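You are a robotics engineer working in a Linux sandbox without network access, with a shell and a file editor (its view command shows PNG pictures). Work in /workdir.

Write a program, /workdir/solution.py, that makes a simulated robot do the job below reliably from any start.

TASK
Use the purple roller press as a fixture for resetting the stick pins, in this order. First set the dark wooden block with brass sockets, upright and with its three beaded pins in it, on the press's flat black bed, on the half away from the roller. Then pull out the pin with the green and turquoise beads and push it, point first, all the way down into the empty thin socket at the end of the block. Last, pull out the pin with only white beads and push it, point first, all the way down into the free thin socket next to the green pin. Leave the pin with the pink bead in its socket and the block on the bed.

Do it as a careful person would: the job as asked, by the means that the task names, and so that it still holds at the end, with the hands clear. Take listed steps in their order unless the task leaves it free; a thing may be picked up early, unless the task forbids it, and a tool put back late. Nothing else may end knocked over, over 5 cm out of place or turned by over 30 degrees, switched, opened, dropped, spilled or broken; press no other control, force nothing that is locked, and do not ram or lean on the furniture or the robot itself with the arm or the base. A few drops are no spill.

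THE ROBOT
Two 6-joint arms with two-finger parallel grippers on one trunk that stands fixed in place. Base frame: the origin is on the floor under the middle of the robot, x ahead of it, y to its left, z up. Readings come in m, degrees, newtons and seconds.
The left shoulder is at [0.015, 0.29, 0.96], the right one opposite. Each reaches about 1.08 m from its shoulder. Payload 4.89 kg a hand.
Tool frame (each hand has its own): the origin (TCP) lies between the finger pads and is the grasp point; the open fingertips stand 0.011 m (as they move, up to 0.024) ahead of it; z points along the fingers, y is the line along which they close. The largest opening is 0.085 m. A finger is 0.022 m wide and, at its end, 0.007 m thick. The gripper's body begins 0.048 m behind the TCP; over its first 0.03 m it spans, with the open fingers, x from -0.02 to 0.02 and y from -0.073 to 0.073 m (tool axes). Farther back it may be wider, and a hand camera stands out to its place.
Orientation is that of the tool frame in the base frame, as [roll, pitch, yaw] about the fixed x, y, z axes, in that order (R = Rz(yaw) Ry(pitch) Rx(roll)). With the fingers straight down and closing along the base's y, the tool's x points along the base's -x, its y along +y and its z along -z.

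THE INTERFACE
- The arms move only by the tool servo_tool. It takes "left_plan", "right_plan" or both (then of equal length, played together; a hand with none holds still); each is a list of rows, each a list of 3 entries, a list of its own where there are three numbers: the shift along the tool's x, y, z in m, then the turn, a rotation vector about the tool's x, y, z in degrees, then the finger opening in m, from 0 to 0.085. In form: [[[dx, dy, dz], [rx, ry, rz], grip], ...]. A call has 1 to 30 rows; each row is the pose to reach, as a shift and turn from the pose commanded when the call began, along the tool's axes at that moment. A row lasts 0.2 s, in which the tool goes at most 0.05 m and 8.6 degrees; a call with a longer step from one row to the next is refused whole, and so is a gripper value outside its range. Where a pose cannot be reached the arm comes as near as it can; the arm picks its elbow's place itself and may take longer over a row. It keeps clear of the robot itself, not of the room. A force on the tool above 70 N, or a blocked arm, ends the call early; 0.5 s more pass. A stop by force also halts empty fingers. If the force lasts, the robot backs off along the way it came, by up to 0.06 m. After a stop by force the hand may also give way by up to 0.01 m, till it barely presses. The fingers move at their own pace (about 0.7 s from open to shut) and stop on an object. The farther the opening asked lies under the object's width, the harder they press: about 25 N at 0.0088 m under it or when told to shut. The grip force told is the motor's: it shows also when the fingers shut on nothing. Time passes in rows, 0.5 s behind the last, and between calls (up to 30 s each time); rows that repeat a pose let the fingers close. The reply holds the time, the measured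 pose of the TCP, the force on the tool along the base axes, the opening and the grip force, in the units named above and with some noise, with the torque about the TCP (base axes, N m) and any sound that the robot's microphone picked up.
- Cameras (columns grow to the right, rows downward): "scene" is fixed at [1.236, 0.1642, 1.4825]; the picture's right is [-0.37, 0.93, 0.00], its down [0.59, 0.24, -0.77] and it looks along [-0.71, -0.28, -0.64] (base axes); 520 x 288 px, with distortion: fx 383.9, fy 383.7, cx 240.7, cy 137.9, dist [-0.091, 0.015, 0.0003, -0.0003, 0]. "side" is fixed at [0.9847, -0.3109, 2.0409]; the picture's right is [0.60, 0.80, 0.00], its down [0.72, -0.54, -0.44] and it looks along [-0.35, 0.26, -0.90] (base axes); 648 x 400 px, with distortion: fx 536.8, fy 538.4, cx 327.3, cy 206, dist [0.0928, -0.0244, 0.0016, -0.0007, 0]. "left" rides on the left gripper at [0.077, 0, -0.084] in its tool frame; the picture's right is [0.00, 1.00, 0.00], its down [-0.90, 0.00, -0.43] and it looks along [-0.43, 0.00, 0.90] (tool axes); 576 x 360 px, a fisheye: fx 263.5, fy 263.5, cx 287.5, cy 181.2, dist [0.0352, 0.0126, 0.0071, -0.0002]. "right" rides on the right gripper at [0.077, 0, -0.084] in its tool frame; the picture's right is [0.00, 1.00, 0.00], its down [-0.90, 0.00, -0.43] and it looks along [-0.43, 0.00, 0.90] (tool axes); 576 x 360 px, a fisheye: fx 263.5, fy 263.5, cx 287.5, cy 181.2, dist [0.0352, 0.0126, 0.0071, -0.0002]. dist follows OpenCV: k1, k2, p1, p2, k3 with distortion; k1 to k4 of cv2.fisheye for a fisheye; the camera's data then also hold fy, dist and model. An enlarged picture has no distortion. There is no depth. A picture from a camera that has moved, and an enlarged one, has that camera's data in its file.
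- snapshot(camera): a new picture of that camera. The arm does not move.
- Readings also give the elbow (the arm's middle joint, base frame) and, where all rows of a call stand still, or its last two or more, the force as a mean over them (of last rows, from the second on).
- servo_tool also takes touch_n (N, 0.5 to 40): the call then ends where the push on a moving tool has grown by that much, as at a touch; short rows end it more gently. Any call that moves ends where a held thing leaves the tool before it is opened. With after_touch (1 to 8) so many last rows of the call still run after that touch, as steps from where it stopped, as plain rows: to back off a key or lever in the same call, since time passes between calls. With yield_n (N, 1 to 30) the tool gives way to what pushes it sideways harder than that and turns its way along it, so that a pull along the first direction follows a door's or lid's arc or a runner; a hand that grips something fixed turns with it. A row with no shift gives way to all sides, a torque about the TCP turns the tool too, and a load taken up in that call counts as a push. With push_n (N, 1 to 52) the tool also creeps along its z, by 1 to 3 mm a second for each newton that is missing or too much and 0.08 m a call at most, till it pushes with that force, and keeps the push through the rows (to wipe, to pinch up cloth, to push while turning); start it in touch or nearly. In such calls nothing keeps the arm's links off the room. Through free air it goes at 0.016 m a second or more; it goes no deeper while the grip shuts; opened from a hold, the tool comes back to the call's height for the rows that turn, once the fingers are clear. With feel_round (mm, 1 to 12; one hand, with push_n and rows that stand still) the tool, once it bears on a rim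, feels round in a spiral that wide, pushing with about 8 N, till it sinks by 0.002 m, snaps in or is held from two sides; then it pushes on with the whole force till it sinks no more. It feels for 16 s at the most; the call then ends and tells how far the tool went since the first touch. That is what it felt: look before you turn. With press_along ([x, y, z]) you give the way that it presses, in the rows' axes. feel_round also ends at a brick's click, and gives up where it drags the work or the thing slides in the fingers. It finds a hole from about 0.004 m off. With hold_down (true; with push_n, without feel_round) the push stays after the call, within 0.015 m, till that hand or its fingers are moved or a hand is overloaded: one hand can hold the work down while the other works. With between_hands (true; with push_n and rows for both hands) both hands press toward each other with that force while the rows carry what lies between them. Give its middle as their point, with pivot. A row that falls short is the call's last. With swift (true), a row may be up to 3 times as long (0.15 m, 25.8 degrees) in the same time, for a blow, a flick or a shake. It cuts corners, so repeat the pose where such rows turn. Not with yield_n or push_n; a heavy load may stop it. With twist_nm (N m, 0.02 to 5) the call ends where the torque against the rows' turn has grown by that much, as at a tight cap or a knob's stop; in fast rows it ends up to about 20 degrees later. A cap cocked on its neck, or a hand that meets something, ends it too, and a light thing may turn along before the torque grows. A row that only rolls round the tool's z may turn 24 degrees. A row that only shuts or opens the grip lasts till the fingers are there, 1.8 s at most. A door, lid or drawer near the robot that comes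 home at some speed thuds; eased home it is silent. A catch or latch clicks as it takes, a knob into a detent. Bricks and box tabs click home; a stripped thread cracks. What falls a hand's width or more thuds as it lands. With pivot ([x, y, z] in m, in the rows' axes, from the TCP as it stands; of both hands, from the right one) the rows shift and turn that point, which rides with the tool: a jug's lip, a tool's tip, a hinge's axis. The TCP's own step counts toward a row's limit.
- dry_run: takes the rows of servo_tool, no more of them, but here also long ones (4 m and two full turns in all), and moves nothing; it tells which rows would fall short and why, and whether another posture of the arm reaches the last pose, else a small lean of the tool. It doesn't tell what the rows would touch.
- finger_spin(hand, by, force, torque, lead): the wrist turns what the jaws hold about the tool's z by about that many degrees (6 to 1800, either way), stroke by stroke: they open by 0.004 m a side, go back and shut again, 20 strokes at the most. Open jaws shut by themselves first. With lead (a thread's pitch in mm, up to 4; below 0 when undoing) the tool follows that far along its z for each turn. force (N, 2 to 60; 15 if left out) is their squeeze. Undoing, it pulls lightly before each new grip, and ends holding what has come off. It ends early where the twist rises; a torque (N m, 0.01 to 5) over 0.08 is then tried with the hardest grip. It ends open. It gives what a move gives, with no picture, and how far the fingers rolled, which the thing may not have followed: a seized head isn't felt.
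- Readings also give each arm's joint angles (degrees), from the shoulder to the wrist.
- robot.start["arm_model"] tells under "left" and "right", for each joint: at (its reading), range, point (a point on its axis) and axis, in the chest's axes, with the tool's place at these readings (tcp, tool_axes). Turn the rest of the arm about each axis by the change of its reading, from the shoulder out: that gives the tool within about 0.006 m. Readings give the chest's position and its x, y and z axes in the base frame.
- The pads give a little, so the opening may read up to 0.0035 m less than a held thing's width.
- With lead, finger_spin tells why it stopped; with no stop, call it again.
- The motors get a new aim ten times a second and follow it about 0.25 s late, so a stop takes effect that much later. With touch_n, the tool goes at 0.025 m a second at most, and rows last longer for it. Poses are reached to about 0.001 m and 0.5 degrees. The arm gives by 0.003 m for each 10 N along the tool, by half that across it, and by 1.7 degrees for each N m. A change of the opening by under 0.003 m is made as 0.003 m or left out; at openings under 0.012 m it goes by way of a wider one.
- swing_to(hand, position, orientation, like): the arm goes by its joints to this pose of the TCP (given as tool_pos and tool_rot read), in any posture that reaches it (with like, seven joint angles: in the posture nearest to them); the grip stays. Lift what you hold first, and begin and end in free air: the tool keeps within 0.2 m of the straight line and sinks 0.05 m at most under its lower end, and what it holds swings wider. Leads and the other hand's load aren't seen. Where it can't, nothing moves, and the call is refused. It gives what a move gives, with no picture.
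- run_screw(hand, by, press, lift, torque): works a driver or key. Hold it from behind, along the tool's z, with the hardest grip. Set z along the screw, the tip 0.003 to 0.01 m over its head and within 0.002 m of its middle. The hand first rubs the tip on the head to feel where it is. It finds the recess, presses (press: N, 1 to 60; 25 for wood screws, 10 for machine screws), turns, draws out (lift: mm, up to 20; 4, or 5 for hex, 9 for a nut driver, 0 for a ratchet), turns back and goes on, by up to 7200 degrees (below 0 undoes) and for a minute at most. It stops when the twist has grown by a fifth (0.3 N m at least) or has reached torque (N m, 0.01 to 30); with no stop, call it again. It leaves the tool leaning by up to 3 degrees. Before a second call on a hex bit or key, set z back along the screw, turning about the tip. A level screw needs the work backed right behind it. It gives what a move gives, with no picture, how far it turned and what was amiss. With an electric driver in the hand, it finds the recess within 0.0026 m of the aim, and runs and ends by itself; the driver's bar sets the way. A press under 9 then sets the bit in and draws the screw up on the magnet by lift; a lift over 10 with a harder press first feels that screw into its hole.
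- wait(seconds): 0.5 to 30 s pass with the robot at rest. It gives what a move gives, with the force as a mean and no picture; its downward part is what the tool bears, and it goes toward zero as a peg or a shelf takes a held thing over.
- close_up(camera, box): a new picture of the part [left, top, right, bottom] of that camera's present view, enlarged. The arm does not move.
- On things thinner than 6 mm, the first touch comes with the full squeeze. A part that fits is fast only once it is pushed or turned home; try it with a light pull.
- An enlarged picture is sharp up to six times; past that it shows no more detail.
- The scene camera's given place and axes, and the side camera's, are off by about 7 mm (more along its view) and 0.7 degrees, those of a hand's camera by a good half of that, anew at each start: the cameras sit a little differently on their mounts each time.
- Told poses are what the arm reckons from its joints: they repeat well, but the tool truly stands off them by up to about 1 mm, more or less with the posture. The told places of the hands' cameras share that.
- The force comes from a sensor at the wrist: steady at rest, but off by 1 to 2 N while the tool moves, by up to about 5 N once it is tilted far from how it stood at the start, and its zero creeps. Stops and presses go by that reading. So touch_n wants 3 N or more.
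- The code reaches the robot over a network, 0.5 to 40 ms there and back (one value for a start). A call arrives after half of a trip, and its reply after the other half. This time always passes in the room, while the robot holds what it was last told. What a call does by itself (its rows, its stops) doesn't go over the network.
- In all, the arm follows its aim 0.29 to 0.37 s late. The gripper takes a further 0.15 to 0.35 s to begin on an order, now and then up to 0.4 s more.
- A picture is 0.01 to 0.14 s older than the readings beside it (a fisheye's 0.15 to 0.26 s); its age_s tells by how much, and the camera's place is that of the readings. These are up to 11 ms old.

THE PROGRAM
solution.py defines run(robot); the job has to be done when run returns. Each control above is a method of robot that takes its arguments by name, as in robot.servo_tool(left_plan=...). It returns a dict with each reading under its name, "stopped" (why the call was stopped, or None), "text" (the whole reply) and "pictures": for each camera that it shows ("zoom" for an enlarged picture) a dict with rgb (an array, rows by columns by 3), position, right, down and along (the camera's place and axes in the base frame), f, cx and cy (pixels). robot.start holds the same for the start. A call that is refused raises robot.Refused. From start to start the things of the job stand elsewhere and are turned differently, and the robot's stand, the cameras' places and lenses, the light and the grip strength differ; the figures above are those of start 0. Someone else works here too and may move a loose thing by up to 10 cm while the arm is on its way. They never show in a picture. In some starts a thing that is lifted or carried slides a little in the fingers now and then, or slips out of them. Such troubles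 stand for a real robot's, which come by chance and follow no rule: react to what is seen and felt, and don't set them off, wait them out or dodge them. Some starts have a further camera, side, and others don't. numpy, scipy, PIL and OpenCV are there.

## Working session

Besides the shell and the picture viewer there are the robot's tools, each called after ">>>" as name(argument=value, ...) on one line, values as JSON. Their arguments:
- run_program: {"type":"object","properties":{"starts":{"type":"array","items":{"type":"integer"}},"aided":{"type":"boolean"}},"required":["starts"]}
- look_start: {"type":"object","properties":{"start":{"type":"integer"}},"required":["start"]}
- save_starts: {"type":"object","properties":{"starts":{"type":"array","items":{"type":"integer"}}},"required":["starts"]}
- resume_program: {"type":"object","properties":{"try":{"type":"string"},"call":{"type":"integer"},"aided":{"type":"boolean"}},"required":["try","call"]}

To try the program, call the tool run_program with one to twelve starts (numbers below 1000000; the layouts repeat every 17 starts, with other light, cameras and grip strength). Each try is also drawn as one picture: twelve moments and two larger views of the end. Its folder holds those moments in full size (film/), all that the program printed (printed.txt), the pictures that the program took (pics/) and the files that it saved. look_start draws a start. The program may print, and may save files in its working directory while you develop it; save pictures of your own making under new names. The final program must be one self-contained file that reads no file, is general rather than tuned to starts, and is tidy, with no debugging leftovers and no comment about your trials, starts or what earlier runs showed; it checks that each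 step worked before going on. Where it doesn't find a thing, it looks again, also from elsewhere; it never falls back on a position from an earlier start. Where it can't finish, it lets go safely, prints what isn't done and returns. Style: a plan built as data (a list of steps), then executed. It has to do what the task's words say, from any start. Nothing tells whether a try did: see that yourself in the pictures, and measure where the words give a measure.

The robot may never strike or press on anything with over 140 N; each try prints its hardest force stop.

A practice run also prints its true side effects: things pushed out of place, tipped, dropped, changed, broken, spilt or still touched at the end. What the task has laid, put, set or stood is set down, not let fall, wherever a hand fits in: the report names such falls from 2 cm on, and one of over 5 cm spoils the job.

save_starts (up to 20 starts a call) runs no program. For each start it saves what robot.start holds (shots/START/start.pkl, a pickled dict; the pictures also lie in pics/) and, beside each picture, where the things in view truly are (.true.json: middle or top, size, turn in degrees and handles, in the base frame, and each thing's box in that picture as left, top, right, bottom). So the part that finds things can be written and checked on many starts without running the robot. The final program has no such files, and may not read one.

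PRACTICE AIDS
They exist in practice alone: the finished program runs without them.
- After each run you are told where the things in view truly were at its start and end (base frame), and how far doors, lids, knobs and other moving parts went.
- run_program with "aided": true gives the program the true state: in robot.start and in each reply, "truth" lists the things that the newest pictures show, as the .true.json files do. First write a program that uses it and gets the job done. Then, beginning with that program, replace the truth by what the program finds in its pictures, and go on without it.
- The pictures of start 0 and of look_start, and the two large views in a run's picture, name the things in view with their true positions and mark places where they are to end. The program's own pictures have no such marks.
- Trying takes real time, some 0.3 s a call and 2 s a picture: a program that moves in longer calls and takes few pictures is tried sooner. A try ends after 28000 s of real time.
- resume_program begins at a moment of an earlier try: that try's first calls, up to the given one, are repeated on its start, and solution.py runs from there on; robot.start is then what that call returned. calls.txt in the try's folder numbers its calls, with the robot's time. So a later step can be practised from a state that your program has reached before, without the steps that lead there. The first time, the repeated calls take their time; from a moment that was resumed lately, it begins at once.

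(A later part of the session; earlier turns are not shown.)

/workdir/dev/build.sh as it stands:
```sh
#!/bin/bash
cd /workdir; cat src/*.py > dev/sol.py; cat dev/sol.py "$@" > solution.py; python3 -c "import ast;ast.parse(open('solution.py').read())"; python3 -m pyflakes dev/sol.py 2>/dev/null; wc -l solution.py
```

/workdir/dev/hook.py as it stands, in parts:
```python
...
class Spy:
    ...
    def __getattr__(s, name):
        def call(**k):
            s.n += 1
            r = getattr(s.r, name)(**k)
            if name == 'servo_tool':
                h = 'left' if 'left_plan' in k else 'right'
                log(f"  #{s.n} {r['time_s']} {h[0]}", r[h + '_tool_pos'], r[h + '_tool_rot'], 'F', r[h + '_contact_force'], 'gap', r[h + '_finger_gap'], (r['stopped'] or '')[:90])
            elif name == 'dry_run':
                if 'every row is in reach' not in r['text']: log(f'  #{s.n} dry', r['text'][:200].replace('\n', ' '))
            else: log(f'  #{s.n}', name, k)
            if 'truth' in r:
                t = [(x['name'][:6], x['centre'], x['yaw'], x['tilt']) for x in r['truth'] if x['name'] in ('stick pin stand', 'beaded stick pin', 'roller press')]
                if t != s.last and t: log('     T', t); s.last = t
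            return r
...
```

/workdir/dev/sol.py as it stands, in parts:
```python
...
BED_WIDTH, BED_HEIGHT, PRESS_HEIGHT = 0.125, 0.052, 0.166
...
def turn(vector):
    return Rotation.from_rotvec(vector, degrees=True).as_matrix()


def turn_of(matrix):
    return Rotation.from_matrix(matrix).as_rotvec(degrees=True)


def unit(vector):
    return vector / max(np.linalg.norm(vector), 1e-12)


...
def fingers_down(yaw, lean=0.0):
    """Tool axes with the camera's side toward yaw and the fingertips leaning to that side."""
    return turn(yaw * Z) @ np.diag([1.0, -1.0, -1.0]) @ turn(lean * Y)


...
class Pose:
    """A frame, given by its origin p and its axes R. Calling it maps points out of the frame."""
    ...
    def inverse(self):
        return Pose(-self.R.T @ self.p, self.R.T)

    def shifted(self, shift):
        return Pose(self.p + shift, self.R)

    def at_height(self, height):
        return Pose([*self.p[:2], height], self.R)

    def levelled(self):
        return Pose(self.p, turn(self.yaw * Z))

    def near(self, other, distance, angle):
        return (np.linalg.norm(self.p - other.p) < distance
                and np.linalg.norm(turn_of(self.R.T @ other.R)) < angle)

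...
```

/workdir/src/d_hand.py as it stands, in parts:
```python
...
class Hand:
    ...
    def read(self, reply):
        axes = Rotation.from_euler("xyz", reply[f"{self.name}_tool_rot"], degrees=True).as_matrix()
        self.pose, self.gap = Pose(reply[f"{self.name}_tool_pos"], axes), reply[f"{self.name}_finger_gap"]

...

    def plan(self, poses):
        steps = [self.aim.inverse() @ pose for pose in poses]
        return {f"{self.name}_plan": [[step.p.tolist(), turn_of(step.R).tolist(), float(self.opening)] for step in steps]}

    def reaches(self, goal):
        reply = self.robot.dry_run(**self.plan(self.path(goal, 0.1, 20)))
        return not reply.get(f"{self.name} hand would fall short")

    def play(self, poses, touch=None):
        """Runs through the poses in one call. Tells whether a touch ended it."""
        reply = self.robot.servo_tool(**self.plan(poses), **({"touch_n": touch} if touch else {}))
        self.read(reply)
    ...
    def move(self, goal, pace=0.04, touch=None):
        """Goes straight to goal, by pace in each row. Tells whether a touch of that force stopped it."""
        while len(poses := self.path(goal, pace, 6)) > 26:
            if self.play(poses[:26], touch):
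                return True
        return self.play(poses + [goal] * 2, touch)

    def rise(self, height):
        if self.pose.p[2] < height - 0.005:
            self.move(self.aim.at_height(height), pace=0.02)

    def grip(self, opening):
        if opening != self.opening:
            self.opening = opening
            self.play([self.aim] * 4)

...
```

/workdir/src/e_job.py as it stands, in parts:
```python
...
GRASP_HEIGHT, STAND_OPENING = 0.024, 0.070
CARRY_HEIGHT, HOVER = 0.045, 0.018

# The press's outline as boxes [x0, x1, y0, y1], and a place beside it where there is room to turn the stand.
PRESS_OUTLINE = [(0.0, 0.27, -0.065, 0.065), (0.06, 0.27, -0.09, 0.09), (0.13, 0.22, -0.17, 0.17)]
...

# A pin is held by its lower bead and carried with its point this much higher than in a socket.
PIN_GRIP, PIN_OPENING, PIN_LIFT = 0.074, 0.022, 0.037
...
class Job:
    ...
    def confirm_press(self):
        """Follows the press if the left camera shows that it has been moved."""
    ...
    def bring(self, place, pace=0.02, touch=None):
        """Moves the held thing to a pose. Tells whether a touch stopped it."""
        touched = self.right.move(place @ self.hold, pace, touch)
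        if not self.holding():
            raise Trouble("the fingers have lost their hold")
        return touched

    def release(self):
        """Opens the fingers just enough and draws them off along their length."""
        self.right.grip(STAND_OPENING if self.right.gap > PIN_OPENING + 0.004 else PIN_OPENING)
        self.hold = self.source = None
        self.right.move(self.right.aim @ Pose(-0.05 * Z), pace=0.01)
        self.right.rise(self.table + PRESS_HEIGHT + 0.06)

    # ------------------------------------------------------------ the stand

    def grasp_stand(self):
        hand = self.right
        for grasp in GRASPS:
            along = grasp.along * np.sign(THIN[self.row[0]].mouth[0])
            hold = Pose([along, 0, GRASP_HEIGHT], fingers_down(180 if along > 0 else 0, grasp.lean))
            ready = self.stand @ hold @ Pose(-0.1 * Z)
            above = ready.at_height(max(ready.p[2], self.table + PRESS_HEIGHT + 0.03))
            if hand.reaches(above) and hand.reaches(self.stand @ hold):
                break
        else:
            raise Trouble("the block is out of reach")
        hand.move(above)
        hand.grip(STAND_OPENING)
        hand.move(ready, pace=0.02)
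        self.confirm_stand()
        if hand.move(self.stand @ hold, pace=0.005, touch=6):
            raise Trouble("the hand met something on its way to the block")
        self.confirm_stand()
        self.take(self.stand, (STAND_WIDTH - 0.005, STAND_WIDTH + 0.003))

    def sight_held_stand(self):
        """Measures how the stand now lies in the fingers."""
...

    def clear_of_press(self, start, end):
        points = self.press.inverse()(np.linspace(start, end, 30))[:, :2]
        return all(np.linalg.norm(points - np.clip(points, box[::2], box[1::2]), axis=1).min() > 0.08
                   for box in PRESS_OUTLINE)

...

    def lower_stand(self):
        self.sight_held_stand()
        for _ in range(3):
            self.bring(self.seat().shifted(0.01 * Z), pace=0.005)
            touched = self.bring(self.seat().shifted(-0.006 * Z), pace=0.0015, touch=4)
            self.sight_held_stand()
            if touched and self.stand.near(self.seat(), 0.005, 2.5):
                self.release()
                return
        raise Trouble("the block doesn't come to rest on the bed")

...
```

>>> run_program(starts=[205,206,207,208,209,210,211,212,213,214])

```text
start 205: the program ran to its end; ended at 335 s after 207 calls; force stops 0; side effects: none; picture: runs/009_start205/film.png
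truly, at the start (base frame, m): stick pin stand middle [0.782, -0.319, 0.78], turned -151.0 degrees; bed of the roller press top [0.664, 0.137, 0.812], turned -45.0 degrees; beaded stick pin middle [0.777, -0.34, 0.812], turned -151.0 degrees; narrow socket of the pin stand top [0.75, -0.353, 0.774], turned -151.0 degrees; beaded stick pin middle [0.829, -0.311, 0.812], turned -151.0 degrees; narrow socket of the pin stand top [0.776, -0.339, 0.774], turned -151.0 degrees; spray bottle trigger middle [0.441, 0.241, 0.985], turned to -0.0 degrees (shut 0.0, open 20.0); press bed middle [0.672, 0.145, 0.806], slid to 0.0 (shut 0.0, open 0.165); sponge middle [0.495, 0.142, 0.776]; sprung roller yoke middle [0.73, 0.203, 0.853], slid to -0.0 (shut 0.0, open 0.009); press roller middle [0.73, 0.203, 0.832], turned to -0.0 degrees (shut 0.0, open 360.0); spray bottle middle [0.431, 0.276, 0.895], turned 105.0 degrees; roller press middle [0.732, 0.202, 0.843], turned -45.0 degrees; press crank middle [0.814, 0.12, 0.833], turned to 0.0 degrees (shut 0.0, open 360.0); beaded stick pin middle [0.803, -0.325, 0.812], turned -151.0 degrees
truly, at the end (base frame, m): stick pin stand middle [0.782, -0.319, 0.78], turned -151.0 degrees; bed of the roller press top [0.664, 0.137, 0.812], turned -45.0 degrees; beaded stick pin middle [0.777, -0.34, 0.812], turned -151.0 degrees; narrow socket of the pin stand top [0.75, -0.353, 0.774], turned -151.0 degrees; beaded stick pin middle [0.829, -0.311, 0.812], turned -151.0 degrees; narrow socket of the pin stand top [0.776, -0.339, 0.774], turned -151.0 degrees; spray bottle trigger middle [0.441, 0.241, 0.985], turned to -0.0 degrees (shut 0.0, open 20.0); press roller middle [0.73, 0.203, 0.832], turned to -0.0 degrees (shut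 0.0, open 360.0); spray bottle middle [0.431, 0.276, 0.895], turned 105.0 degrees; press bed middle [0.672, 0.145, 0.806], slid to 0.0 (shut 0.0, open 0.165); roller press middle [0.732, 0.202, 0.843], turned -45.0 degrees; press crank middle [0.814, 0.12, 0.833], turned to 0.0 degrees (shut 0.0, open 360.0); sponge middle [0.495, 0.142, 0.776]; chain-nose pliers middle [0.579, 0.428, 0.764], turned 37.0 degrees; pliers arm middle [0.551, 0.44, 0.764], turned to -0.0 degrees (shut 0.0, open 26.0); leaf charm middle [0.892, 0.019, 0.765], turned -106.0 degrees
truly, parts that move: spray bottle trigger turns from 0 (shut) to 20 (open) degrees: -0 at the start, -0 to -0 on the way, -0 at the end; press bed slides from 0 (shut) to 165 (open) mm: 0 at the start, 0 to 0 on the way, 0 at the end; sprung roller yoke slides from 0 (shut) to 9 (open) mm: -0 at the start, -0 to -0 on the way, -0 at the end; press roller turns from 0 (shut) to 360 (open) degrees: -0 at the start, -0 to -0 on the way, -0 at the end; press crank turns from 0 (shut) to 360 (open) degrees: 0 at the start, 0 to 0 on the way, 0 at the end; pliers arm turns from 0 (shut) to 26 (open) degrees: -0 at the start, -0 to -0 on the way, -0 at the end
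Could not grasp the block: the block is out of reach
Could not grasp the block: the block is out of reach
Could not grasp the block: the block is out of reach
Could not grasp the block: the block is out of reach
Could not grasp the block: the block is out of reach
Could not grasp the block: the block is out of reach
Could not grasp the block: the block is out of reach
Could not grasp the block: the block is out of reach
Could not grasp the block: the block is out of reach
Not done: grasp the block; carry the block to the press; set the block down on the bed; check the block on the bed; align the left

start 206: the program ran to its end; ended at 172 s after 109 calls; force stops 0; side effects: none; picture: runs/009_start206/film.png
truly, at the start (base frame, m): stick pin stand middle [0.918, -0.253, 0.78], turned 137.0 degrees; bed of the roller press top [0.664, 0.137, 0.812], turned -45.0 degrees; beaded stick pin middle [0.896, -0.254, 0.812], turned 137.0 degrees; narrow socket of the pin stand top [0.875, -0.232, 0.774], turned 137.0 degrees; beaded stick pin middle [0.94, -0.295, 0.812], turned 137.0 degrees; narrow socket of the pin stand top [0.897, -0.253, 0.774], turned 137.0 degrees; spray bottle trigger middle [0.441, 0.241, 0.985], turned to -0.0 degrees (shut 0.0, open 20.0); press bed middle [0.672, 0.145, 0.806], slid to 0.0 (shut 0.0, open 0.165); sprung roller yoke middle [0.73, 0.203, 0.853], slid to -0.0 (shut 0.0, open 0.009); sponge middle [0.495, 0.142, 0.776]; spray bottle middle [0.431, 0.276, 0.895], turned 105.0 degrees; press roller middle [0.73, 0.203, 0.832], turned to -0.0 degrees (shut 0.0, open 360.0); roller press middle [0.732, 0.202, 0.843], turned -45.0 degrees; press crank middle [0.814, 0.12, 0.833], turned to 0.0 degrees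 (shut 0.0, open 360.0); chain-nose pliers middle [0.579, 0.428, 0.764], turned 37.0 degrees; pliers arm middle [0.551, 0.44, 0.764], turned to -0.0 degrees (shut 0.0, open 26.0)
truly, at the end (base frame, m): stick pin stand middle [0.64, 0.113, 0.832], turned -45.0 degrees; bed of the roller press top [0.664, 0.137, 0.812], turned -45.0 degrees; beaded stick pin middle [0.682, 0.089, 0.864], turned -47.0 degrees; narrow socket of the pin stand top [0.682, 0.091, 0.826], turned -45.0 degrees; beaded stick pin middle [0.663, 0.113, 0.864], turned -72.0 degrees; narrow socket of the pin stand top [0.661, 0.112, 0.826], turned -45.0 degrees; spray bottle trigger middle [0.441, 0.241, 0.985], turned to -0.0 degrees (shut 0.0, open 20.0); beaded stick pin middle [0.639, 0.135, 0.864], turned -47.0 degrees; sprung roller yoke middle [0.73, 0.203, 0.853], slid to -0.0 (shut 0.0, open 0.009); spray bottle middle [0.431, 0.276, 0.895], turned 105.0 degrees; press roller middle [0.73, 0.203, 0.832], turned to -0.0 degrees (shut 0.0, open 360.0); press bed middle [0.672, 0.145, 0.806], slid to 0.0 (shut 0.0, open 0.165); roller press middle [0.732, 0.202, 0.843], turned -45.0 degrees; press crank middle [0.814, 0.12, 0.833], turned to 0.0 degrees (shut 0.0, open 360.0); sponge middle [0.495, 0.142, 0.776]; chain-nose pliers middle [0.579, 0.428, 0.764], turned 37.0 degrees
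truly, parts that move: spray bottle trigger turns from 0 (shut) to 20 (open) degrees: -0 at the start, -0 to -0 on the way, -0 at the end; press bed slides from 0 (shut) to 165 (open) mm: 0 at the start, 0 to 0 on the way, 0 at the end; sprung roller yoke slides from 0 (shut) to 9 (open) mm: -0 at the start, -0 to -0 on the way, -0 at the end; press roller turns from 0 (shut) to 360 (open) degrees: -0 at the start, -0 to -0 on the way, -0 at the end; press crank turns from 0 (shut) to 360 (open) degrees: 0 at the start, 0 to 0 on the way, 0 at the end; pliers arm turns from 0 (shut) to 26 (open) degrees: -0 at the start, -0 to -0 on the way, -0 at the end
Done: the block is on the bed, with the green pin at its end and the white pin next to that.

start 207: the program ran to its end; ended at 174 s after 108 calls; force stops 0; side effects: none; picture: runs/009_start207/film.png
truly, at the start (base frame, m): stick pin stand middle [0.767, -0.121, 0.78], turned -110.0 degrees; bed of the roller press top [0.664, 0.137, 0.812], turned -45.0 degrees; beaded stick pin middle [0.776, -0.141, 0.812], turned -110.0 degrees; narrow socket of the pin stand top [0.765, -0.168, 0.774], turned -110.0 degrees; beaded stick pin middle [0.796, -0.084, 0.812], turned -110.0 degrees; narrow socket of the pin stand top [0.775, -0.14, 0.774], turned -110.0 degrees; spray bottle trigger middle [0.441, 0.241, 0.985], turned to -0.0 degrees (shut 0.0, open 20.0); sprung roller yoke middle [0.73, 0.203, 0.853], slid to -0.0 (shut 0.0, open 0.009); press bed middle [0.672, 0.145, 0.806], slid to 0.0 (shut 0.0, open 0.165); press roller middle [0.73, 0.203, 0.832], turned to -0.0 degrees (shut 0.0, open 360.0); roller press middle [0.732, 0.202, 0.843], turned -45.0 degrees; press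 crank middle [0.814, 0.12, 0.833], turned to 0.0 degrees (shut 0.0, open 360.0); spray bottle middle [0.431, 0.276, 0.895], turned 105.0 degrees; sponge middle [0.495, 0.142, 0.776]; beaded stick pin middle [0.786, -0.112, 0.812], turned -110.0 degrees; chain-nose pliers middle [0.579, 0.428, 0.764], turned 37.0 degrees
truly, at the end (base frame, m): stick pin stand middle [0.64, 0.114, 0.832], turned -45.0 degrees; bed of the roller press top [0.664, 0.137, 0.812], turned -45.0 degrees; beaded stick pin middle [0.68, 0.091, 0.864], turned -46.0 degrees; narrow socket of the pin stand top [0.681, 0.092, 0.826], turned -45.0 degrees; beaded stick pin middle [0.659, 0.114, 0.864], turned -47.0 degrees; narrow socket of the pin stand top [0.66, 0.113, 0.826], turned -45.0 degrees; spray bottle trigger middle [0.441, 0.241, 0.985], turned to -0.0 degrees (shut 0.0, open 20.0); beaded stick pin middle [0.639, 0.136, 0.864], turned -45.0 degrees; sprung roller yoke middle [0.73, 0.203, 0.853], slid to -0.0 (shut 0.0, open 0.009); spray bottle middle [0.431, 0.276, 0.895], turned 105.0 degrees; press roller middle [0.73, 0.203, 0.832], turned to -0.0 degrees (shut 0.0, open 360.0); press bed middle [0.672, 0.145, 0.806], slid to 0.0 (shut 0.0, open 0.165); roller press middle [0.732, 0.202, 0.843], turned -45.0 degrees; press crank middle [0.814, 0.12, 0.833], turned to 0.0 degrees (shut 0.0, open 360.0); sponge middle [0.495, 0.142, 0.776]; chain-nose pliers middle [0.579, 0.428, 0.764], turned 37.0 degrees
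truly, parts that move: spray bottle trigger turns from 0 (shut) to 20 (open) degrees: -0 at the start, -0 to -0 on the way, -0 at the end; sprung roller yoke slides from 0 (shut) to 9 (open) mm: -0 at the start, -0 to -0 on the way, -0 at the end; press bed slides from 0 (shut) to 165 (open) mm: 0 at the start, 0 to 0 on the way, 0 at the end; press roller turns from 0 (shut) to 360 (open) degrees: -0 at the start, -0 to -0 on the way, -0 at the end; press crank turns from 0 (shut) to 360 (open) degrees: 0 at the start, 0 to 0 on the way, 0 at the end; pliers arm turns from 0 (shut) to 26 (open) degrees: -0 at the start, -0 to -0 on the way, -0 at the end
Done: the block is on the bed, with the green pin at its end and the white pin next to that.

start 208: the program ran to its end; ended at 171 s after 110 calls; force stops 0; side effects: none; picture: runs/009_start208/film.png
truly, at the start (base frame, m): stick pin stand middle [0.709, -0.172, 0.78], turned 76.0 degrees; bed of the roller press top [0.628, 0.102, 0.812], turned -45.0 degrees; beaded stick pin middle [0.697, -0.154, 0.812], turned 76.0 degrees; narrow socket of the pin stand top [0.706, -0.125, 0.774], turned 76.0 degrees; beaded stick pin middle [0.683, -0.212, 0.812], turned 76.0 degrees; narrow socket of the pin stand top [0.699, -0.154, 0.774], turned 76.0 degrees; spray bottle trigger middle [0.405, 0.205, 0.985], turned to -0.0 degrees (shut 0.0, open 20.0); sprung roller yoke middle [0.695, 0.168, 0.853], slid to -0.0 (shut 0.0, open 0.009); press bed middle [0.637, 0.11, 0.806], slid to 0.0 (shut 0.0, open 0.165); beaded stick pin middle [0.69, -0.183, 0.812], turned 76.0 degrees; press roller middle [0.695, 0.168, 0.832], turned to -0.0 degrees (shut 0.0, open 360.0); roller press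 middle [0.696, 0.167, 0.843], turned -45.0 degrees; sponge middle [0.46, 0.106, 0.776]; rubber stamp middle [0.849, -0.353, 0.774], turned -45.0 degrees; spray bottle middle [0.396, 0.241, 0.895], turned 105.0 degrees; press crank middle [0.779, 0.084, 0.833], turned to 0.0 degrees (shut 0.0, open 360.0)
truly, at the end (base frame, m): stick pin stand middle [0.607, 0.077, 0.832], turned -45.0 degrees; bed of the roller press top [0.628, 0.102, 0.812], turned -45.0 degrees; beaded stick pin middle [0.648, 0.057, 0.864], turned -57.0 degrees; narrow socket of the pin stand top [0.649, 0.056, 0.826], turned -45.0 degrees; beaded stick pin middle [0.628, 0.079, 0.864], turned -60.0 degrees; narrow socket of the pin stand top [0.627, 0.077, 0.826], turned -45.0 degrees; spray bottle trigger middle [0.405, 0.205, 0.985], turned to -0.0 degrees (shut 0.0, open 20.0); beaded stick pin middle [0.608, 0.099, 0.864], turned -45.0 degrees; sprung roller yoke middle [0.695, 0.168, 0.853], slid to -0.0 (shut 0.0, open 0.009); spray bottle middle [0.396, 0.241, 0.895], turned 105.0 degrees; press roller middle [0.695, 0.168, 0.832], turned to -0.0 degrees (shut 0.0, open 360.0); press bed middle [0.637, 0.11, 0.806], slid to 0.0 (shut 0.0, open 0.165); roller press middle [0.696, 0.167, 0.843], turned -45.0 degrees; press crank middle [0.779, 0.084, 0.833], turned to 0.0 degrees (shut 0.0, open 360.0); sponge middle [0.46, 0.106, 0.776]; chain-nose pliers middle [0.544, 0.393, 0.764], turned 37.0 degrees
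truly, parts that move: spray bottle trigger turns from 0 (shut) to 20 (open) degrees: -0 at the start, -0 to -0 on the way, -0 at the end; sprung roller yoke slides from 0 (shut) to 9 (open) mm: -0 at the start, -0 to -0 on the way, -0 at the end; press bed slides from 0 (shut) to 165 (open) mm: 0 at the start, 0 to 0 on the way, 0 at the end; press roller turns from 0 (shut) to 360 (open) degrees: -0 at the start, -0 to -0 on the way, -0 at the end; press crank turns from 0 (shut) to 360 (open) degrees: 0 at the start, 0 to 0 on the way, 0 at the end; pliers arm turns from 0 (shut) to 26 (open) degrees: -0 at the start, -0 to -0 on the way, -0 at the end
Done: the block is on the bed, with the green pin at its end and the white pin next to that.

start 209: the program ran to its end; ended at 114 s after 70 calls; force stops 0; side effects: none; picture: runs/009_start209/film.png
truly, at the start (base frame, m): stick pin stand middle [0.811, -0.255, 0.78], turned -21.0 degrees; bed of the roller press top [0.699, 0.102, 0.812], turned -45.0 degrees; beaded stick pin middle [0.831, -0.246, 0.812], turned -21.0 degrees; narrow socket of the pin stand top [0.858, -0.258, 0.774], turned -21.0 degrees; beaded stick pin middle [0.775, -0.224, 0.812], turned -21.0 degrees; narrow socket of the pin stand top [0.83, -0.247, 0.774], turned -21.0 degrees; spray bottle trigger middle [0.476, 0.205, 0.985], turned to -0.0 degrees (shut 0.0, open 20.0); spray bottle middle [0.467, 0.241, 0.895], turned 105.0 degrees; sponge middle [0.53, 0.106, 0.776]; press bed middle [0.708, 0.11, 0.806], slid to 0.0 (shut 0.0, open 0.165); sprung roller yoke middle [0.766, 0.168, 0.853], slid to -0.0 (shut 0.0, open 0.009); beaded stick pin middle [0.802, -0.235, 0.812], turned -21.0 degrees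; press roller middle [0.766, 0.168, 0.832], turned to -0.0 degrees (shut 0.0, open 360.0); roller press middle [0.767, 0.167, 0.843], turned -45.0 degrees; rubber stamp middle [0.919, -0.353, 0.774], turned -45.0 degrees; press crank middle [0.849, 0.084, 0.833], turned to 0.0 degrees (shut 0.0, open 360.0)
truly, at the end (base frame, m): stick pin stand middle [0.744, -0.132, 0.78], turned -129.0 degrees; bed of the roller press top [0.699, 0.102, 0.812], turned -45.0 degrees; beaded stick pin middle [0.745, -0.154, 0.812], turned -129.0 degrees; narrow socket of the pin stand top [0.727, -0.176, 0.774], turned -129.0 degrees; beaded stick pin middle [0.783, -0.107, 0.812], turned -129.0 degrees; narrow socket of the pin stand top [0.746, -0.152, 0.774], turned -129.0 degrees; beaded stick pin middle [0.764, -0.131, 0.812], turned -129.0 degrees; press crank middle [0.849, 0.084, 0.833], turned to 0.0 degrees (shut 0.0, open 360.0); press bed middle [0.708, 0.11, 0.806], slid to 0.0 (shut 0.0, open 0.165); leaf charm middle [0.928, -0.017, 0.765], turned -106.0 degrees; flower charm middle [0.944, -0.043, 0.766], turned -16.0 degrees; pin clutch middle [0.953, -0.113, 0.763], turned -45.0 degrees; charm dish middle [0.95, -0.023, 0.77], turned -45.0 degrees; sprung roller yoke middle [0.766, 0.168, 0.853], slid to -0.0 (shut 0.0, open 0.009); pin clutch middle [0.962, -0.128, 0.763], turned -42.0 degrees; star charm middle [0.955, -0.003, 0.765], turned 164.0 degrees
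truly, parts that move: spray bottle trigger turns from 0 (shut) to 20 (open) degrees: -0 at the start, -0 to -0 on the way, -0 at the end; press bed slides from 0 (shut) to 165 (open) mm: 0 at the start, 0 to 0 on the way, 0 at the end; sprung roller yoke slides from 0 (shut) to 9 (open) mm: -0 at the start, -0 to -0 on the way, -0 at the end; press roller turns from 0 (shut) to 360 (open) degrees: -0 at the start, -0 to -0 on the way, -0 at the end; press crank turns from 0 (shut) to 360 (open) degrees: 0 at the start, 0 to 0 on the way, 0 at the end; pliers arm turns from 0 (shut) to 26 (open) degrees: -0 at the start, -0 to -0 on the way, -0 at the end
Could not carry the block to the press: the right hand fell short of its aim
Could not look over the table: the right hand fell short of its aim
Could not look over the table: the right hand fell short of its aim
Could not look over the table: the right hand fell short of its aim
Could not look over the table: the right hand fell short of its aim
Could not look over the table: the right hand fell short of its aim
Could not look over the table: the right hand fell short of its aim
Could not look over the table: the right hand fell short of its aim
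Could not look over the table: the right hand fell short of its aim
Not done: look over the table; find the block; measure the block and tell its pins apart; find the press; point the left camera at

start 210: the program ran to its end; ended at 171 s after 110 calls; force stops 0; side effects: none; picture: runs/009_start210/film.png
truly, at the start (base frame, m): stick pin stand middle [0.879, -0.258, 0.78], turned 100.0 degrees; bed of the roller press top [0.699, 0.102, 0.812], turned -45.0 degrees; beaded stick pin middle [0.861, -0.246, 0.812], turned 100.0 degrees; narrow socket of the pin stand top [0.858, -0.216, 0.774], turned 100.0 degrees; beaded stick pin middle [0.871, -0.305, 0.812], turned 100.0 degrees; narrow socket of the pin stand top [0.863, -0.245, 0.774], turned 100.0 degrees; spray bottle trigger middle [0.476, 0.205, 0.985], turned to -0.0 degrees (shut 0.0, open 20.0); spray bottle middle [0.467, 0.241, 0.895], turned 105.0 degrees; sponge middle [0.53, 0.106, 0.776]; press bed middle [0.708, 0.11, 0.806], slid to 0.0 (shut 0.0, open 0.165); sprung roller yoke middle [0.766, 0.168, 0.853], slid to -0.0 (shut 0.0, open 0.009); press roller middle [0.766, 0.168, 0.832], turned to -0.0 degrees (shut 0.0, open 360.0); roller press middle [0.767, 0.167, 0.843], turned -45.0 degrees; chain-nose pliers middle [0.614, 0.393, 0.764], turned 37.0 degrees; press crank middle [0.849, 0.084, 0.833], turned to 0.0 degrees (shut 0.0, open 360.0); pliers arm middle [0.586, 0.405, 0.764], turned to -0.0 degrees (shut 0.0, open 26.0)
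truly, at the end (base frame, m): stick pin stand middle [0.676, 0.079, 0.832], turned -45.0 degrees; bed of the roller press top [0.699, 0.102, 0.812], turned -45.0 degrees; beaded stick pin middle [0.716, 0.058, 0.864], turned -48.0 degrees; narrow socket of the pin stand top [0.718, 0.057, 0.826], turned -45.0 degrees; beaded stick pin middle [0.695, 0.078, 0.864], turned -47.0 degrees; narrow socket of the pin stand top [0.697, 0.078, 0.826], turned -45.0 degrees; spray bottle trigger middle [0.476, 0.205, 0.985], turned to -0.0 degrees (shut 0.0, open 20.0); beaded stick pin middle [0.676, 0.101, 0.864], turned -45.0 degrees; sprung roller yoke middle [0.766, 0.168, 0.853], slid to -0.0 (shut 0.0, open 0.009); spray bottle middle [0.467, 0.241, 0.895], turned 105.0 degrees; press roller middle [0.766, 0.168, 0.832], turned to -0.0 degrees (shut 0.0, open 360.0); press bed middle [0.708, 0.11, 0.806], slid to 0.0 (shut 0.0, open 0.165); roller press middle [0.767, 0.167, 0.843], turned -45.0 degrees; press crank middle [0.849, 0.084, 0.833], turned to 0.0 degrees (shut 0.0, open 360.0); sponge middle [0.53, 0.106, 0.776]; chain-nose pliers middle [0.614, 0.393, 0.764], turned 37.0 degrees
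truly, parts that move: spray bottle trigger turns from 0 (shut) to 20 (open) degrees: -0 at the start, -0 to -0 on the way, -0 at the end; press bed slides from 0 (shut) to 165 (open) mm: 0 at the start, 0 to 0 on the way, 0 at the end; sprung roller yoke slides from 0 (shut) to 9 (open) mm: -0 at the start, -0 to -0 on the way, -0 at the end; press roller turns from 0 (shut) to 360 (open) degrees: -0 at the start, -0 to -0 on the way, -0 at the end; press crank turns from 0 (shut) to 360 (open) degrees: 0 at the start, 0 to 0 on the way, 0 at the end; pliers arm turns from 0 (shut) to 26 (open) degrees: -0 at the start, -0 to -0 on the way, -0 at the end
Done: the block is on the bed, with the green pin at its end and the white pin next to that.

start 211: the program ran to its end; ended at 169 s after 111 calls; force stops 0; side effects: none; picture: runs/009_start211/film.png
truly, at the start (base frame, m): stick pin stand middle [0.695, 0.004, 0.78], turned -122.0 degrees; bed of the roller press top [0.664, 0.208, 0.812], turned -45.0 degrees; beaded stick pin middle [0.7, -0.017, 0.812], turned -122.0 degrees; narrow socket of the pin stand top [0.683, -0.042, 0.774], turned -122.0 degrees; beaded stick pin middle [0.732, 0.034, 0.812], turned -122.0 degrees; narrow socket of the pin stand top [0.699, -0.016, 0.774], turned -122.0 degrees; spray bottle trigger middle [0.441, 0.311, 0.985], turned to -0.0 degrees (shut 0.0, open 20.0); spray bottle middle [0.431, 0.347, 0.895], turned 105.0 degrees; sponge middle [0.495, 0.212, 0.776]; press bed middle [0.672, 0.216, 0.806], slid to 0.0 (shut 0.0, open 0.165); sprung roller yoke middle [0.73, 0.274, 0.853], slid to -0.0 (shut 0.0, open 0.009); press roller middle [0.73, 0.274, 0.832], turned to -0.0 degrees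 (shut 0.0, open 360.0); roller press middle [0.732, 0.273, 0.843], turned -45.0 degrees; beaded stick pin middle [0.716, 0.009, 0.812], turned -122.0 degrees; rubber stamp middle [0.884, -0.247, 0.774], turned -45.0 degrees; press crank middle [0.814, 0.19, 0.833], turned to 0.0 degrees (shut 0.0, open 360.0)
truly, at the end (base frame, m): stick pin stand middle [0.64, 0.184, 0.832], turned -45.0 degrees; bed of the roller press top [0.664, 0.208, 0.812], turned -45.0 degrees; beaded stick pin middle [0.682, 0.164, 0.864], turned -46.0 degrees; narrow socket of the pin stand top [0.682, 0.162, 0.826], turned -45.0 degrees; beaded stick pin middle [0.66, 0.185, 0.864], turned -49.0 degrees; narrow socket of the pin stand top [0.661, 0.184, 0.826], turned -45.0 degrees; spray bottle trigger middle [0.441, 0.311, 0.985], turned to -0.0 degrees (shut 0.0, open 20.0); beaded stick pin middle [0.64, 0.207, 0.864], turned -45.0 degrees; sprung roller yoke middle [0.73, 0.274, 0.853], slid to -0.0 (shut 0.0, open 0.009); spray bottle middle [0.431, 0.347, 0.895], turned 105.0 degrees; press roller middle [0.73, 0.274, 0.832], turned to -0.0 degrees (shut 0.0, open 360.0); press bed middle [0.672, 0.216, 0.806], slid to 0.0 (shut 0.0, open 0.165); roller press middle [0.732, 0.273, 0.843], turned -45.0 degrees; press crank middle [0.814, 0.19, 0.833], turned to 0.0 degrees (shut 0.0, open 360.0); sponge middle [0.495, 0.212, 0.776]; chain-nose pliers middle [0.579, 0.499, 0.764], turned 37.0 degrees
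truly, parts that move: spray bottle trigger turns from 0 (shut) to 20 (open) degrees: -0 at the start, -0 to -0 on the way, -0 at the end; press bed slides from 0 (shut) to 165 (open) mm: 0 at the start, 0 to 0 on the way, 0 at the end; sprung roller yoke slides from 0 (shut) to 9 (open) mm: -0 at the start, -0 to -0 on the way, -0 at the end; press roller turns from 0 (shut) to 360 (open) degrees: -0 at the start, -0 to -0 on the way, -0 at the end; press crank turns from 0 (shut) to 360 (open) degrees: 0 at the start, 0 to 0 on the way, 0 at the end; pliers arm turns from 0 (shut) to 26 (open) degrees: -0 at the start, -0 to -0 on the way, -0 at the end
Done: the block is on the bed, with the green pin at its end and the white pin next to that.

start 212: the program ran to its end; ended at 227 s after 142 calls; force stops 0; side effects: none; picture: runs/009_start212/film.png
truly, at the start (base frame, m): stick pin stand middle [0.736, -0.214, 0.78], turned 95.0 degrees; bed of the roller press top [0.664, 0.066, 0.812], turned -45.0 degrees; beaded stick pin middle [0.719, -0.2, 0.812], turned 95.0 degrees; narrow socket of the pin stand top [0.718, -0.17, 0.774], turned 95.0 degrees; beaded stick pin middle [0.725, -0.26, 0.812], turned 95.0 degrees; narrow socket of the pin stand top [0.721, -0.2, 0.774], turned 95.0 degrees; spray bottle trigger middle [0.441, 0.17, 0.985], turned to -0.0 degrees (shut 0.0, open 20.0); sprung roller yoke middle [0.73, 0.133, 0.853], slid to -0.0 (shut 0.0, open 0.009); press roller middle [0.73, 0.133, 0.832], turned to -0.0 degrees (shut 0.0, open 360.0); roller press middle [0.732, 0.131, 0.843], turned -45.0 degrees; press bed middle [0.672, 0.075, 0.806], slid to 0.0 (shut 0.0, open 0.165); spray bottle middle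 [0.431, 0.205, 0.895], turned 105.0 degrees; press crank middle [0.814, 0.049, 0.833], turned to 0.0 degrees (shut 0.0, open 360.0); sponge middle [0.495, 0.071, 0.776]; beaded stick pin middle [0.722, -0.231, 0.812], turned 95.0 degrees; chain-nose pliers middle [0.579, 0.357, 0.764], turned 37.0 degrees
truly, at the end (base frame, m): stick pin stand middle [0.64, 0.044, 0.832], turned -45.0 degrees; bed of the roller press top [0.664, 0.066, 0.812], turned -45.0 degrees; beaded stick pin middle [0.68, 0.023, 0.864], turned -30.0 degrees; narrow socket of the pin stand top [0.681, 0.022, 0.826], turned -45.0 degrees; beaded stick pin middle [0.659, 0.043, 0.864], turned -30.0 degrees; narrow socket of the pin stand top [0.66, 0.043, 0.826], turned -45.0 degrees; spray bottle trigger middle [0.441, 0.17, 0.985], turned to -0.0 degrees (shut 0.0, open 20.0); beaded stick pin middle [0.639, 0.062, 0.864], turned -30.0 degrees; sprung roller yoke middle [0.73, 0.133, 0.853], slid to -0.0 (shut 0.0, open 0.009); spray bottle middle [0.431, 0.205, 0.895], turned 105.0 degrees; press roller middle [0.73, 0.133, 0.832], turned to -0.0 degrees (shut 0.0, open 360.0); press bed middle [0.672, 0.075, 0.806], slid to 0.0 (shut 0.0, open 0.165); roller press middle [0.732, 0.131, 0.843], turned -45.0 degrees; press crank middle [0.814, 0.049, 0.833], turned to 0.0 degrees (shut 0.0, open 360.0); sponge middle [0.495, 0.071, 0.776]; chain-nose pliers middle [0.579, 0.357, 0.764], turned 37.0 degrees
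truly, parts that move: spray bottle trigger turns from 0 (shut) to 20 (open) degrees: -0 at the start, -0 to -0 on the way, -0 at the end; sprung roller yoke slides from 0 (shut) to 9 (open) mm: -0 at the start, -0 to -0 on the way, -0 at the end; press roller turns from 0 (shut) to 360 (open) degrees: -0 at the start, -0 to -0 on the way, -0 at the end; press bed slides from 0 (shut) to 165 (open) mm: 0 at the start, 0 to 0 on the way, 0 at the end; press crank turns from 0 (shut) to 360 (open) degrees: 0 at the start, 0 to 0 on the way, 0 at the end; pliers arm turns from 0 (shut) to 26 (open) degrees: -0 at the start, -0 to -0 on the way, -0 at the end
Could not carry the block to the press: stopped in row 5 (right hand): the held thing left the tool; the commanded pose is now the
Done: the block is on the bed, with the green pin at its end and the white pin next to that.

start 213: the program ran to its end; ended at 179 s after 111 calls; force stops 0; side effects: none; picture: runs/009_start213/film.png
truly, at the start (base frame, m): stick pin stand middle [0.674, -0.152, 0.78], turned 145.0 degrees; bed of the roller press top [0.593, 0.137, 0.812], turned -45.0 degrees; beaded stick pin middle [0.653, -0.156, 0.812], turned 145.0 degrees; narrow socket of the pin stand top [0.629, -0.137, 0.774], turned 145.0 degrees; beaded stick pin middle [0.701, -0.191, 0.812], turned 145.0 degrees; narrow socket of the pin stand top [0.654, -0.155, 0.774], turned 145.0 degrees; sprung roller yoke middle [0.66, 0.203, 0.853], slid to -0.0 (shut 0.0, open 0.009); beaded stick pin middle [0.677, -0.174, 0.812], turned 145.0 degrees; press crank middle [0.743, 0.119, 0.833], turned to 0.0 degrees (shut 0.0, open 360.0); press bed middle [0.602, 0.145, 0.806], slid to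 0.0 (shut 0.0, open 0.165); press roller middle [0.66, 0.203, 0.832], turned to -0.0 degrees (shut 0.0, open 360.0); roller press middle [0.661, 0.202, 0.843], turned -45.0 degrees; rubber stamp middle [0.813, -0.318, 0.774], turned -45.0 degrees; leaf charm middle [0.822, 0.018, 0.765], turned -106.0 degrees; rubber stamp middle [0.849, -0.354, 0.774], turned -45.0 degrees; charm dish middle [0.844, 0.012, 0.77], turned -45.0 degrees
truly, at the end (base frame, m): stick pin stand middle [0.569, 0.114, 0.832], turned -45.0 degrees; bed of the roller press top [0.593, 0.137, 0.812], turned -45.0 degrees; beaded stick pin middle [0.609, 0.091, 0.864], turned -48.0 degrees; narrow socket of the pin stand top [0.61, 0.093, 0.826], turned -45.0 degrees; beaded stick pin middle [0.589, 0.115, 0.864], turned -46.0 degrees; narrow socket of the pin stand top [0.589, 0.114, 0.826], turned -45.0 degrees; spray bottle trigger middle [0.365, 0.24, 0.985], turned to -0.0 degrees (shut 0.0, open 20.0); beaded stick pin middle [0.568, 0.137, 0.864], turned -44.0 degrees; sprung roller yoke middle [0.66, 0.203, 0.853], slid to -0.0 (shut 0.0, open 0.009); spray bottle middle [0.36, 0.277, 0.895], turned 97.0 degrees; press roller middle [0.66, 0.203, 0.832], turned to -0.0 degrees (shut 0.0, open 360.0); press bed middle [0.602, 0.145, 0.806], slid to 0.0 (shut 0.0, open 0.165); roller press middle [0.661, 0.202, 0.843], turned -45.0 degrees; press crank middle [0.743, 0.119, 0.833], turned to 0.0 degrees (shut 0.0, open 360.0); sponge middle [0.424, 0.141, 0.776]; chain-nose pliers middle [0.508, 0.428, 0.764], turned 37.0 degrees
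truly, parts that move: sprung roller yoke slides from 0 (shut) to 9 (open) mm: -0 at the start, -0 to -0 on the way, -0 at the end; press crank turns from 0 (shut) to 360 (open) degrees: 0 at the start, 0 to 0 on the way, 0 at the end; press bed slides from 0 (shut) to 165 (open) mm: 0 at the start, 0 to 0 on the way, 0 at the end; press roller turns from 0 (shut) to 360 (open) degrees: -0 at the start, -0 to -0 on the way, -0 at the end; spray bottle trigger turns from 0 (shut) to 20 (open) degrees: -0 at the start, -0 to -0 on the way, -0 at the end; pliers arm turns from 0 (shut) to 26 (open) degrees: -0 at the start, -0 to -0 on the way, -0 at the end
Done: the block is on the bed, with the green pin at its end and the white pin next to that.

start 214: the program ran to its end; ended at 174 s after 111 calls; force stops 0; side effects: none; picture: runs/009_start214/film.png
truly, at the start (base frame, m): stick pin stand middle [0.837, -0.187, 0.78], turned 152.0 degrees; bed of the roller press top [0.664, 0.137, 0.812], turned -45.0 degrees; beaded stick pin middle [0.816, -0.194, 0.812], turned 152.0 degrees; narrow socket of the pin stand top [0.79, -0.178, 0.774], turned 152.0 degrees; beaded stick pin middle [0.869, -0.222, 0.812], turned 152.0 degrees; narrow socket of the pin stand top [0.817, -0.192, 0.774], turned 152.0 degrees; spray bottle trigger middle [0.441, 0.241, 0.985], turned to -0.0 degrees (shut 0.0, open 20.0); spray bottle middle [0.431, 0.276, 0.895], turned 105.0 degrees; press bed middle [0.672, 0.145, 0.806], slid to 0.0 (shut 0.0, open 0.165); sprung roller yoke middle [0.73, 0.203, 0.853], slid to -0.0 (shut 0.0, open 0.009); sponge middle [0.495, 0.142, 0.776]; press roller middle [0.73, 0.203, 0.832], turned to -0.0 degrees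 (shut 0.0, open 360.0); roller press middle [0.732, 0.202, 0.843], turned -45.0 degrees; beaded stick pin middle [0.843, -0.208, 0.812], turned 152.0 degrees; rubber stamp middle [0.884, -0.318, 0.774], turned -45.0 degrees; press crank middle [0.814, 0.12, 0.833], turned to 0.0 degrees (shut 0.0, open 360.0)
truly, at the end (base frame, m): stick pin stand middle [0.641, 0.113, 0.832], turned -45.0 degrees; bed of the roller press top [0.664, 0.137, 0.812], turned -45.0 degrees; beaded stick pin middle [0.683, 0.09, 0.864], turned -46.0 degrees; narrow socket of the pin stand top [0.682, 0.091, 0.826], turned -45.0 degrees; beaded stick pin middle [0.659, 0.113, 0.864], turned -42.0 degrees; narrow socket of the pin stand top [0.661, 0.113, 0.826], turned -45.0 degrees; spray bottle trigger middle [0.441, 0.241, 0.985], turned to -0.0 degrees (shut 0.0, open 20.0); beaded stick pin middle [0.64, 0.135, 0.864], turned -44.0 degrees; sprung roller yoke middle [0.73, 0.203, 0.853], slid to -0.0 (shut 0.0, open 0.009); spray bottle middle [0.431, 0.276, 0.895], turned 105.0 degrees; press roller middle [0.73, 0.203, 0.832], turned to -0.0 degrees (shut 0.0, open 360.0); press bed middle [0.672, 0.145, 0.806], slid to 0.0 (shut 0.0, open 0.165); roller press middle [0.732, 0.202, 0.843], turned -45.0 degrees; press crank middle [0.814, 0.12, 0.833], turned to 0.0 degrees (shut 0.0, open 360.0); sponge middle [0.495, 0.142, 0.776]; chain-nose pliers middle [0.579, 0.428, 0.764], turned 37.0 degrees
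truly, parts that move: spray bottle trigger turns from 0 (shut) to 20 (open) degrees: -0 at the start, -0 to -0 on the way, -0 at the end; press bed slides from 0 (shut) to 165 (open) mm: 0 at the start, 0 to 0 on the way, 0 at the end; sprung roller yoke slides from 0 (shut) to 9 (open) mm: -0 at the start, -0 to -0 on the way, -0 at the end; press roller turns from 0 (shut) to 360 (open) degrees: -0 at the start, -0 to -0 on the way, -0 at the end; press crank turns from 0 (shut) to 360 (open) degrees: 0 at the start, 0 to 0 on the way, 0 at the end; pliers arm turns from 0 (shut) to 26 (open) degrees: -0 at the start, -0 to -0 on the way, -0 at the end
Done: the block is on the bed, with the green pin at its end and the white pin next to that.
```

```bash
cd /workdir; grep "dry\|== grasp" runs/009_start205/log.txt | head -5 | cut -c1-260; grep -v "head\|close_up" runs/009_start209/log.txt | awk '/== grasp/{f=1} f' | head -34 | cut -c1-240; grep -h "dry" runs/009_start2{06,07,08,1}*/log.txt | cut -c1-200 | head -8
```

```text
== grasp_stand ()
  #28 dry right hand would fall short: row 10 (row 10: joint 6 at its end (1 is at the shoulder); short by 0.007 m and 40.0 degrees; another posture of the arm reaches the last pose)
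  #29 dry right hand would fall short: row 4, 5 (row 4: joint 3 at its end (1 is at the shoulder); short by 0.068 m and 6.0 degrees; no clear posture reaches the last pose from here)
== grasp_stand ()
  #50 dry right hand would fall short: row 10 (row 10: joint 6 at its end (1 is at the shoulder); short by 0.007 m and 40.0 degrees; another posture of the arm reaches the last pose)
== grasp_stand ()
  #27 dry right hand would fall short: row 5 (row 5: joint 3 at its end (1 is at the shoulder); short by 0.022 m and 4.0 degrees; no clear posture reaches the last pose from here; it does with the tool turned b
  #30 49.9 r [0.7065, -0.214, 0.9569] [-180.0, -30.1, -21.3] F [0.2, 0.1, 0.7] gap 0.0851 
  #31 51.5 r [0.7065, -0.214, 0.9569] [-180.0, -30.1, -21.3] F [0.2, 0.0, 0.9] gap 0.0699 
  #32 53.6 r [0.7062, -0.2146, 0.8708] [-180.0, -30.1, -21.3] F [0.3, -0.7, 0.6] gap 0.0699 
     fit_stand S[0, 1, 2, 3, 4, 5, 6] P[ 0.8108 -0.255   0.7602] y-21.1 t0.2 0.1s
  #34 59.0 r [0.7528, -0.2326, 0.7838] [-179.7, -29.7, -20.9] F [0.6, -0.3, 0.8] gap 0.0699 
     fit_stand S[0, 1, 2, 3, 4, 5, 6] P[ 0.8103 -0.2551  0.7602] y-20.9 t0.3 0.2s
  #36 61.1 r [0.7528, -0.2326, 0.7838] [-179.7, -29.8, -21.0] F [0.4, -0.4, 0.8] gap 0.052 
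== carry_stand ()
     fit_press P[0.6425 0.0555 0.8125] y45.6 t0.0 1.1s
  #38 64.0 r [0.7529, -0.2325, 0.8289] [180.0, -30.1, -20.9] F [0.5, -0.3, -1.0] gap 0.052 
     fit_stand S[0, 1, 2, 3, 4, 5, 6] P[ 0.8103 -0.2554  0.8058] y-21.0 t0.3 0.2s
  #40 67.2 r [0.7319, -0.0467, 0.8286] [180.0, -29.9, -20.9] F [0.3, -0.5, -0.4] gap 0.052 
     fit_stand S[0, 1, 2, 3, 4, 5, 6] P[ 0.7894 -0.0695  0.8053] y-20.9 t0.2 0.1s
  #42 71.8 r [0.7843, -0.0827, 0.8287] [179.8, -29.4, -128.6] F [0.1, 1.3, -1.7] gap 0.052 
!! Could not carry the block to the press: the right hand fell short of its aim
  #43 77.5 r [0.7832, -0.083, 0.7839] [180.0, -30.1, -128.5] F [0.2, 1.3, 0.2] gap 0.052 stopped in row 26 (right hand): the force on the tool changed by as much as was asked; the
  #44 79.4 r [0.7832, -0.083, 0.784] [180.0, -30.1, -128.5] F [0.2, 1.4, -0.5] gap 0.0704 
  #45 80.5 r [0.7859, -0.0784, 0.7945] [-179.9, -29.9, -128.5] F [-0.2, 1.0, -1.1] gap 0.0704 
== survey ()
  #46 81.9 l [0.633, 0.2328, 1.1203] [179.7, 32.8, 105.2] F [1.7, 1.1, -2.0] gap 0.0851 
  #47 85.8 l [0.5001, 0.3595, 1.1202] [179.8, 0.1, -179.9] F [1.1, -0.5, 0.2] gap 0.0851 
  #48 86.9 r [0.7842, -0.0797, 0.8236] [-179.9, -29.5, -128.5] F [-0.1, 1.3, -1.2] gap 0.0704 
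!! Could not look over the table: the right hand fell short of its aim
  #49 87.8 r [0.784, -0.0783, 0.8263] [-179.8, -29.4, -128.5] F [0.1, 1.0, -1.1] gap 0.0704 
== survey ()
  #50 90.0 l [0.7194, 0.4201, 1.1197] [179.8, 0.1, -179.9] F [-0.3, -0.3, -0.1] gap 0.0851 
  #51 91.1 r [0.7831, -0.0791, 0.8456] [-179.6, -29.0, -128.5] F [-0.2, 1.6, -0.9] gap 0.0704 
!! Could not look over the table: the right hand fell short of its aim
  #52 92.0 r [0.7828, -0.0793, 0.8487] [-179.6, -29.0, -128.5] F [0.0, 1.3, -0.9] gap 0.0704 
== survey ()
  #53 93.6 l [0.6196, 0.3798, 1.12] [-179.9, 0.0, -179.9] F [0.7, 0.1, 0.2] gap 0.0851 
  #54 94.7 r [0.7814, -0.0796, 0.8677] [-179.5, -28.5, -128.6] F [0.1, 1.6, -0.9] gap 0.0704 
  #9 dry right hand would fall short: row 3 (row 3: joint 3 at its end (1 is at the shoulder); short by 0.018 m and 0.0 degrees; no clear posture reaches the last pose from here; it does with the tool
```

```bash
cd /workdir && cat > dev/ed.py <<'EOF'
class Ed:
    def __init__(s,p): s.p='/workdir/src/'+p; s.s=open(s.p).read()
    def rep(s,a,b):
        assert s.s.count(a)==1,(s.s.count(a),a)
        s.s=s.s.replace(a,b); s.save()
    def between(s,a,b,new):
        assert s.s.count(a)==1,(s.s.count(a),a)
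        i=s.s.index(a); j=s.s.index(b,i+1); s.s=s.s[:i]+new+s.s[j:]; s.save()
    def save(s): open(s.p,'w').write(s.s)
EOF
cd dev && python3 - <<'EOF'
from ed import Ed
e=Ed('d_hand.py')
e.between('    def plan(self','    def reaches','''    def plan(self, poses):
        """The rows for these poses. Their rotation vectors run on smoothly past half a turn."""
        rows, last = [], np.zeros(3)
        for pose in poses:
            step = self.aim.inverse() @ pose
            short = turn_of(step.R)
            last = min(short, short - 360 * unit(short), key=lambda vector: np.linalg.norm(vector - last))
            rows.append([step.p.tolist(), last.tolist(), float(self.opening)])
        return {f"{self.name}_plan": rows}

''')
e.between('    def rise(self','    def grip','''    def rise(self, height, pace=0.02):
        """Goes up to that height, drawing in toward the shoulder where the arm is too short to go straight."""
        if self.pose.p[2] < height - 0.005:
            inward = unit((self.base - self.aim.p) * [1, 1, 0])
            goals = [self.aim.at_height(height).shifted(by * inward) for by in (0, 0.01, 0.025, 0.05, 0.1, 0.2)]
            self.move(next(filter(self.reaches, goals), goals[0]), pace)

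''')
e=Ed('e_job.py')
e.between("# The press's outline","# A pin is held",'''# The press as boxes [x0, x1, y0, y1] with their heights over the table. The stand is turned at SIDING,
# where there is room for it, and comes onto the bed by way of THRESHOLD.
PRESS_BOXES = [((0.0, 0.27, -0.065, 0.065), BED_HEIGHT), ((0.06, 0.27, -0.09, 0.09), BED_HEIGHT),
               ((0.12, 0.22, -0.17, 0.17), PRESS_HEIGHT)]
SIDING, THRESHOLD = np.array([-0.105, 0.08, 0.0]), np.array([-0.055, 0.0, 0.0])

''')
e.between('    def release(self','    # ------------------------------------------------------------ the stand','''    def release(self):
        """Opens the fingers just enough and lifts them off."""
        self.right.grip(STAND_OPENING if self.right.gap > PIN_OPENING + 0.004 else PIN_OPENING)
        self.hold = self.source = None
        self.right.rise(self.right.pose.p[2] + 0.05, pace=0.01)
        self.right.rise(self.table + PRESS_HEIGHT + 0.06)

''')
e.rep('''            ready = self.stand @ hold @ Pose(-0.1 * Z)
            above = ready.at_height(max(ready.p[2], self.table + PRESS_HEIGHT + 0.03))
            if hand.reaches(above) and hand.reaches(self.stand @ hold):''','''            ready = self.stand @ hold.shifted([0.2 * along, 0, 0.09])
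            above = Pose(ready.p, fingers_down(ready.yaw)).at_height(self.table + PRESS_HEIGHT + 0.03)
            if all(map(hand.reaches, (above, ready, self.stand @ hold))):''')
e.between('    def clear_of_press','    def lower_stand','''    def carry_height(self, start, end):
        """The least height at which the stand can go straight from start to end."""
        points = self.press.inverse()(np.linspace(start, end, 30))[:, :2]
        in_the_way = [height + HOVER for box, height in PRESS_BOXES
                      if np.linalg.norm(points - np.clip(points, box[::2], box[1::2]), axis=1).min() < 0.08]
        return self.table + max(in_the_way, default=CARRY_HEIGHT)

    def carry_stand(self):
        """Carries the stand low over the table, turns it before the press and brings it in over the bed."""
        self.confirm_press()
        start, seat = self.stand.levelled(), self.seat()
        if start.near(seat, 0.07, 30):
            route = [start.at_height(seat.p[2] + HOVER)]
        else:
            siding = self.press(SIDING * [1, self.side, 1])
            height = self.carry_height(start.p, siding)
            route = [pose.at_height(height) for pose in (start, Pose(siding, start.R), Pose(siding, seat.R))]
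            route.append(Pose(self.press(THRESHOLD + HOVER * Z), seat.R))
        for place in route:
            self.bring(place)
            self.sight_held_stand()
        self.confirm_press()
        self.bring(self.seat().shifted(HOVER * Z))

''')
EOF
cd .. && sed -i "s/r\['text'\]\[:200\]/r['text'][:160]/" dev/hook.py && dev/build.sh dev/hook.py
```

```text
1095 solution.py
```

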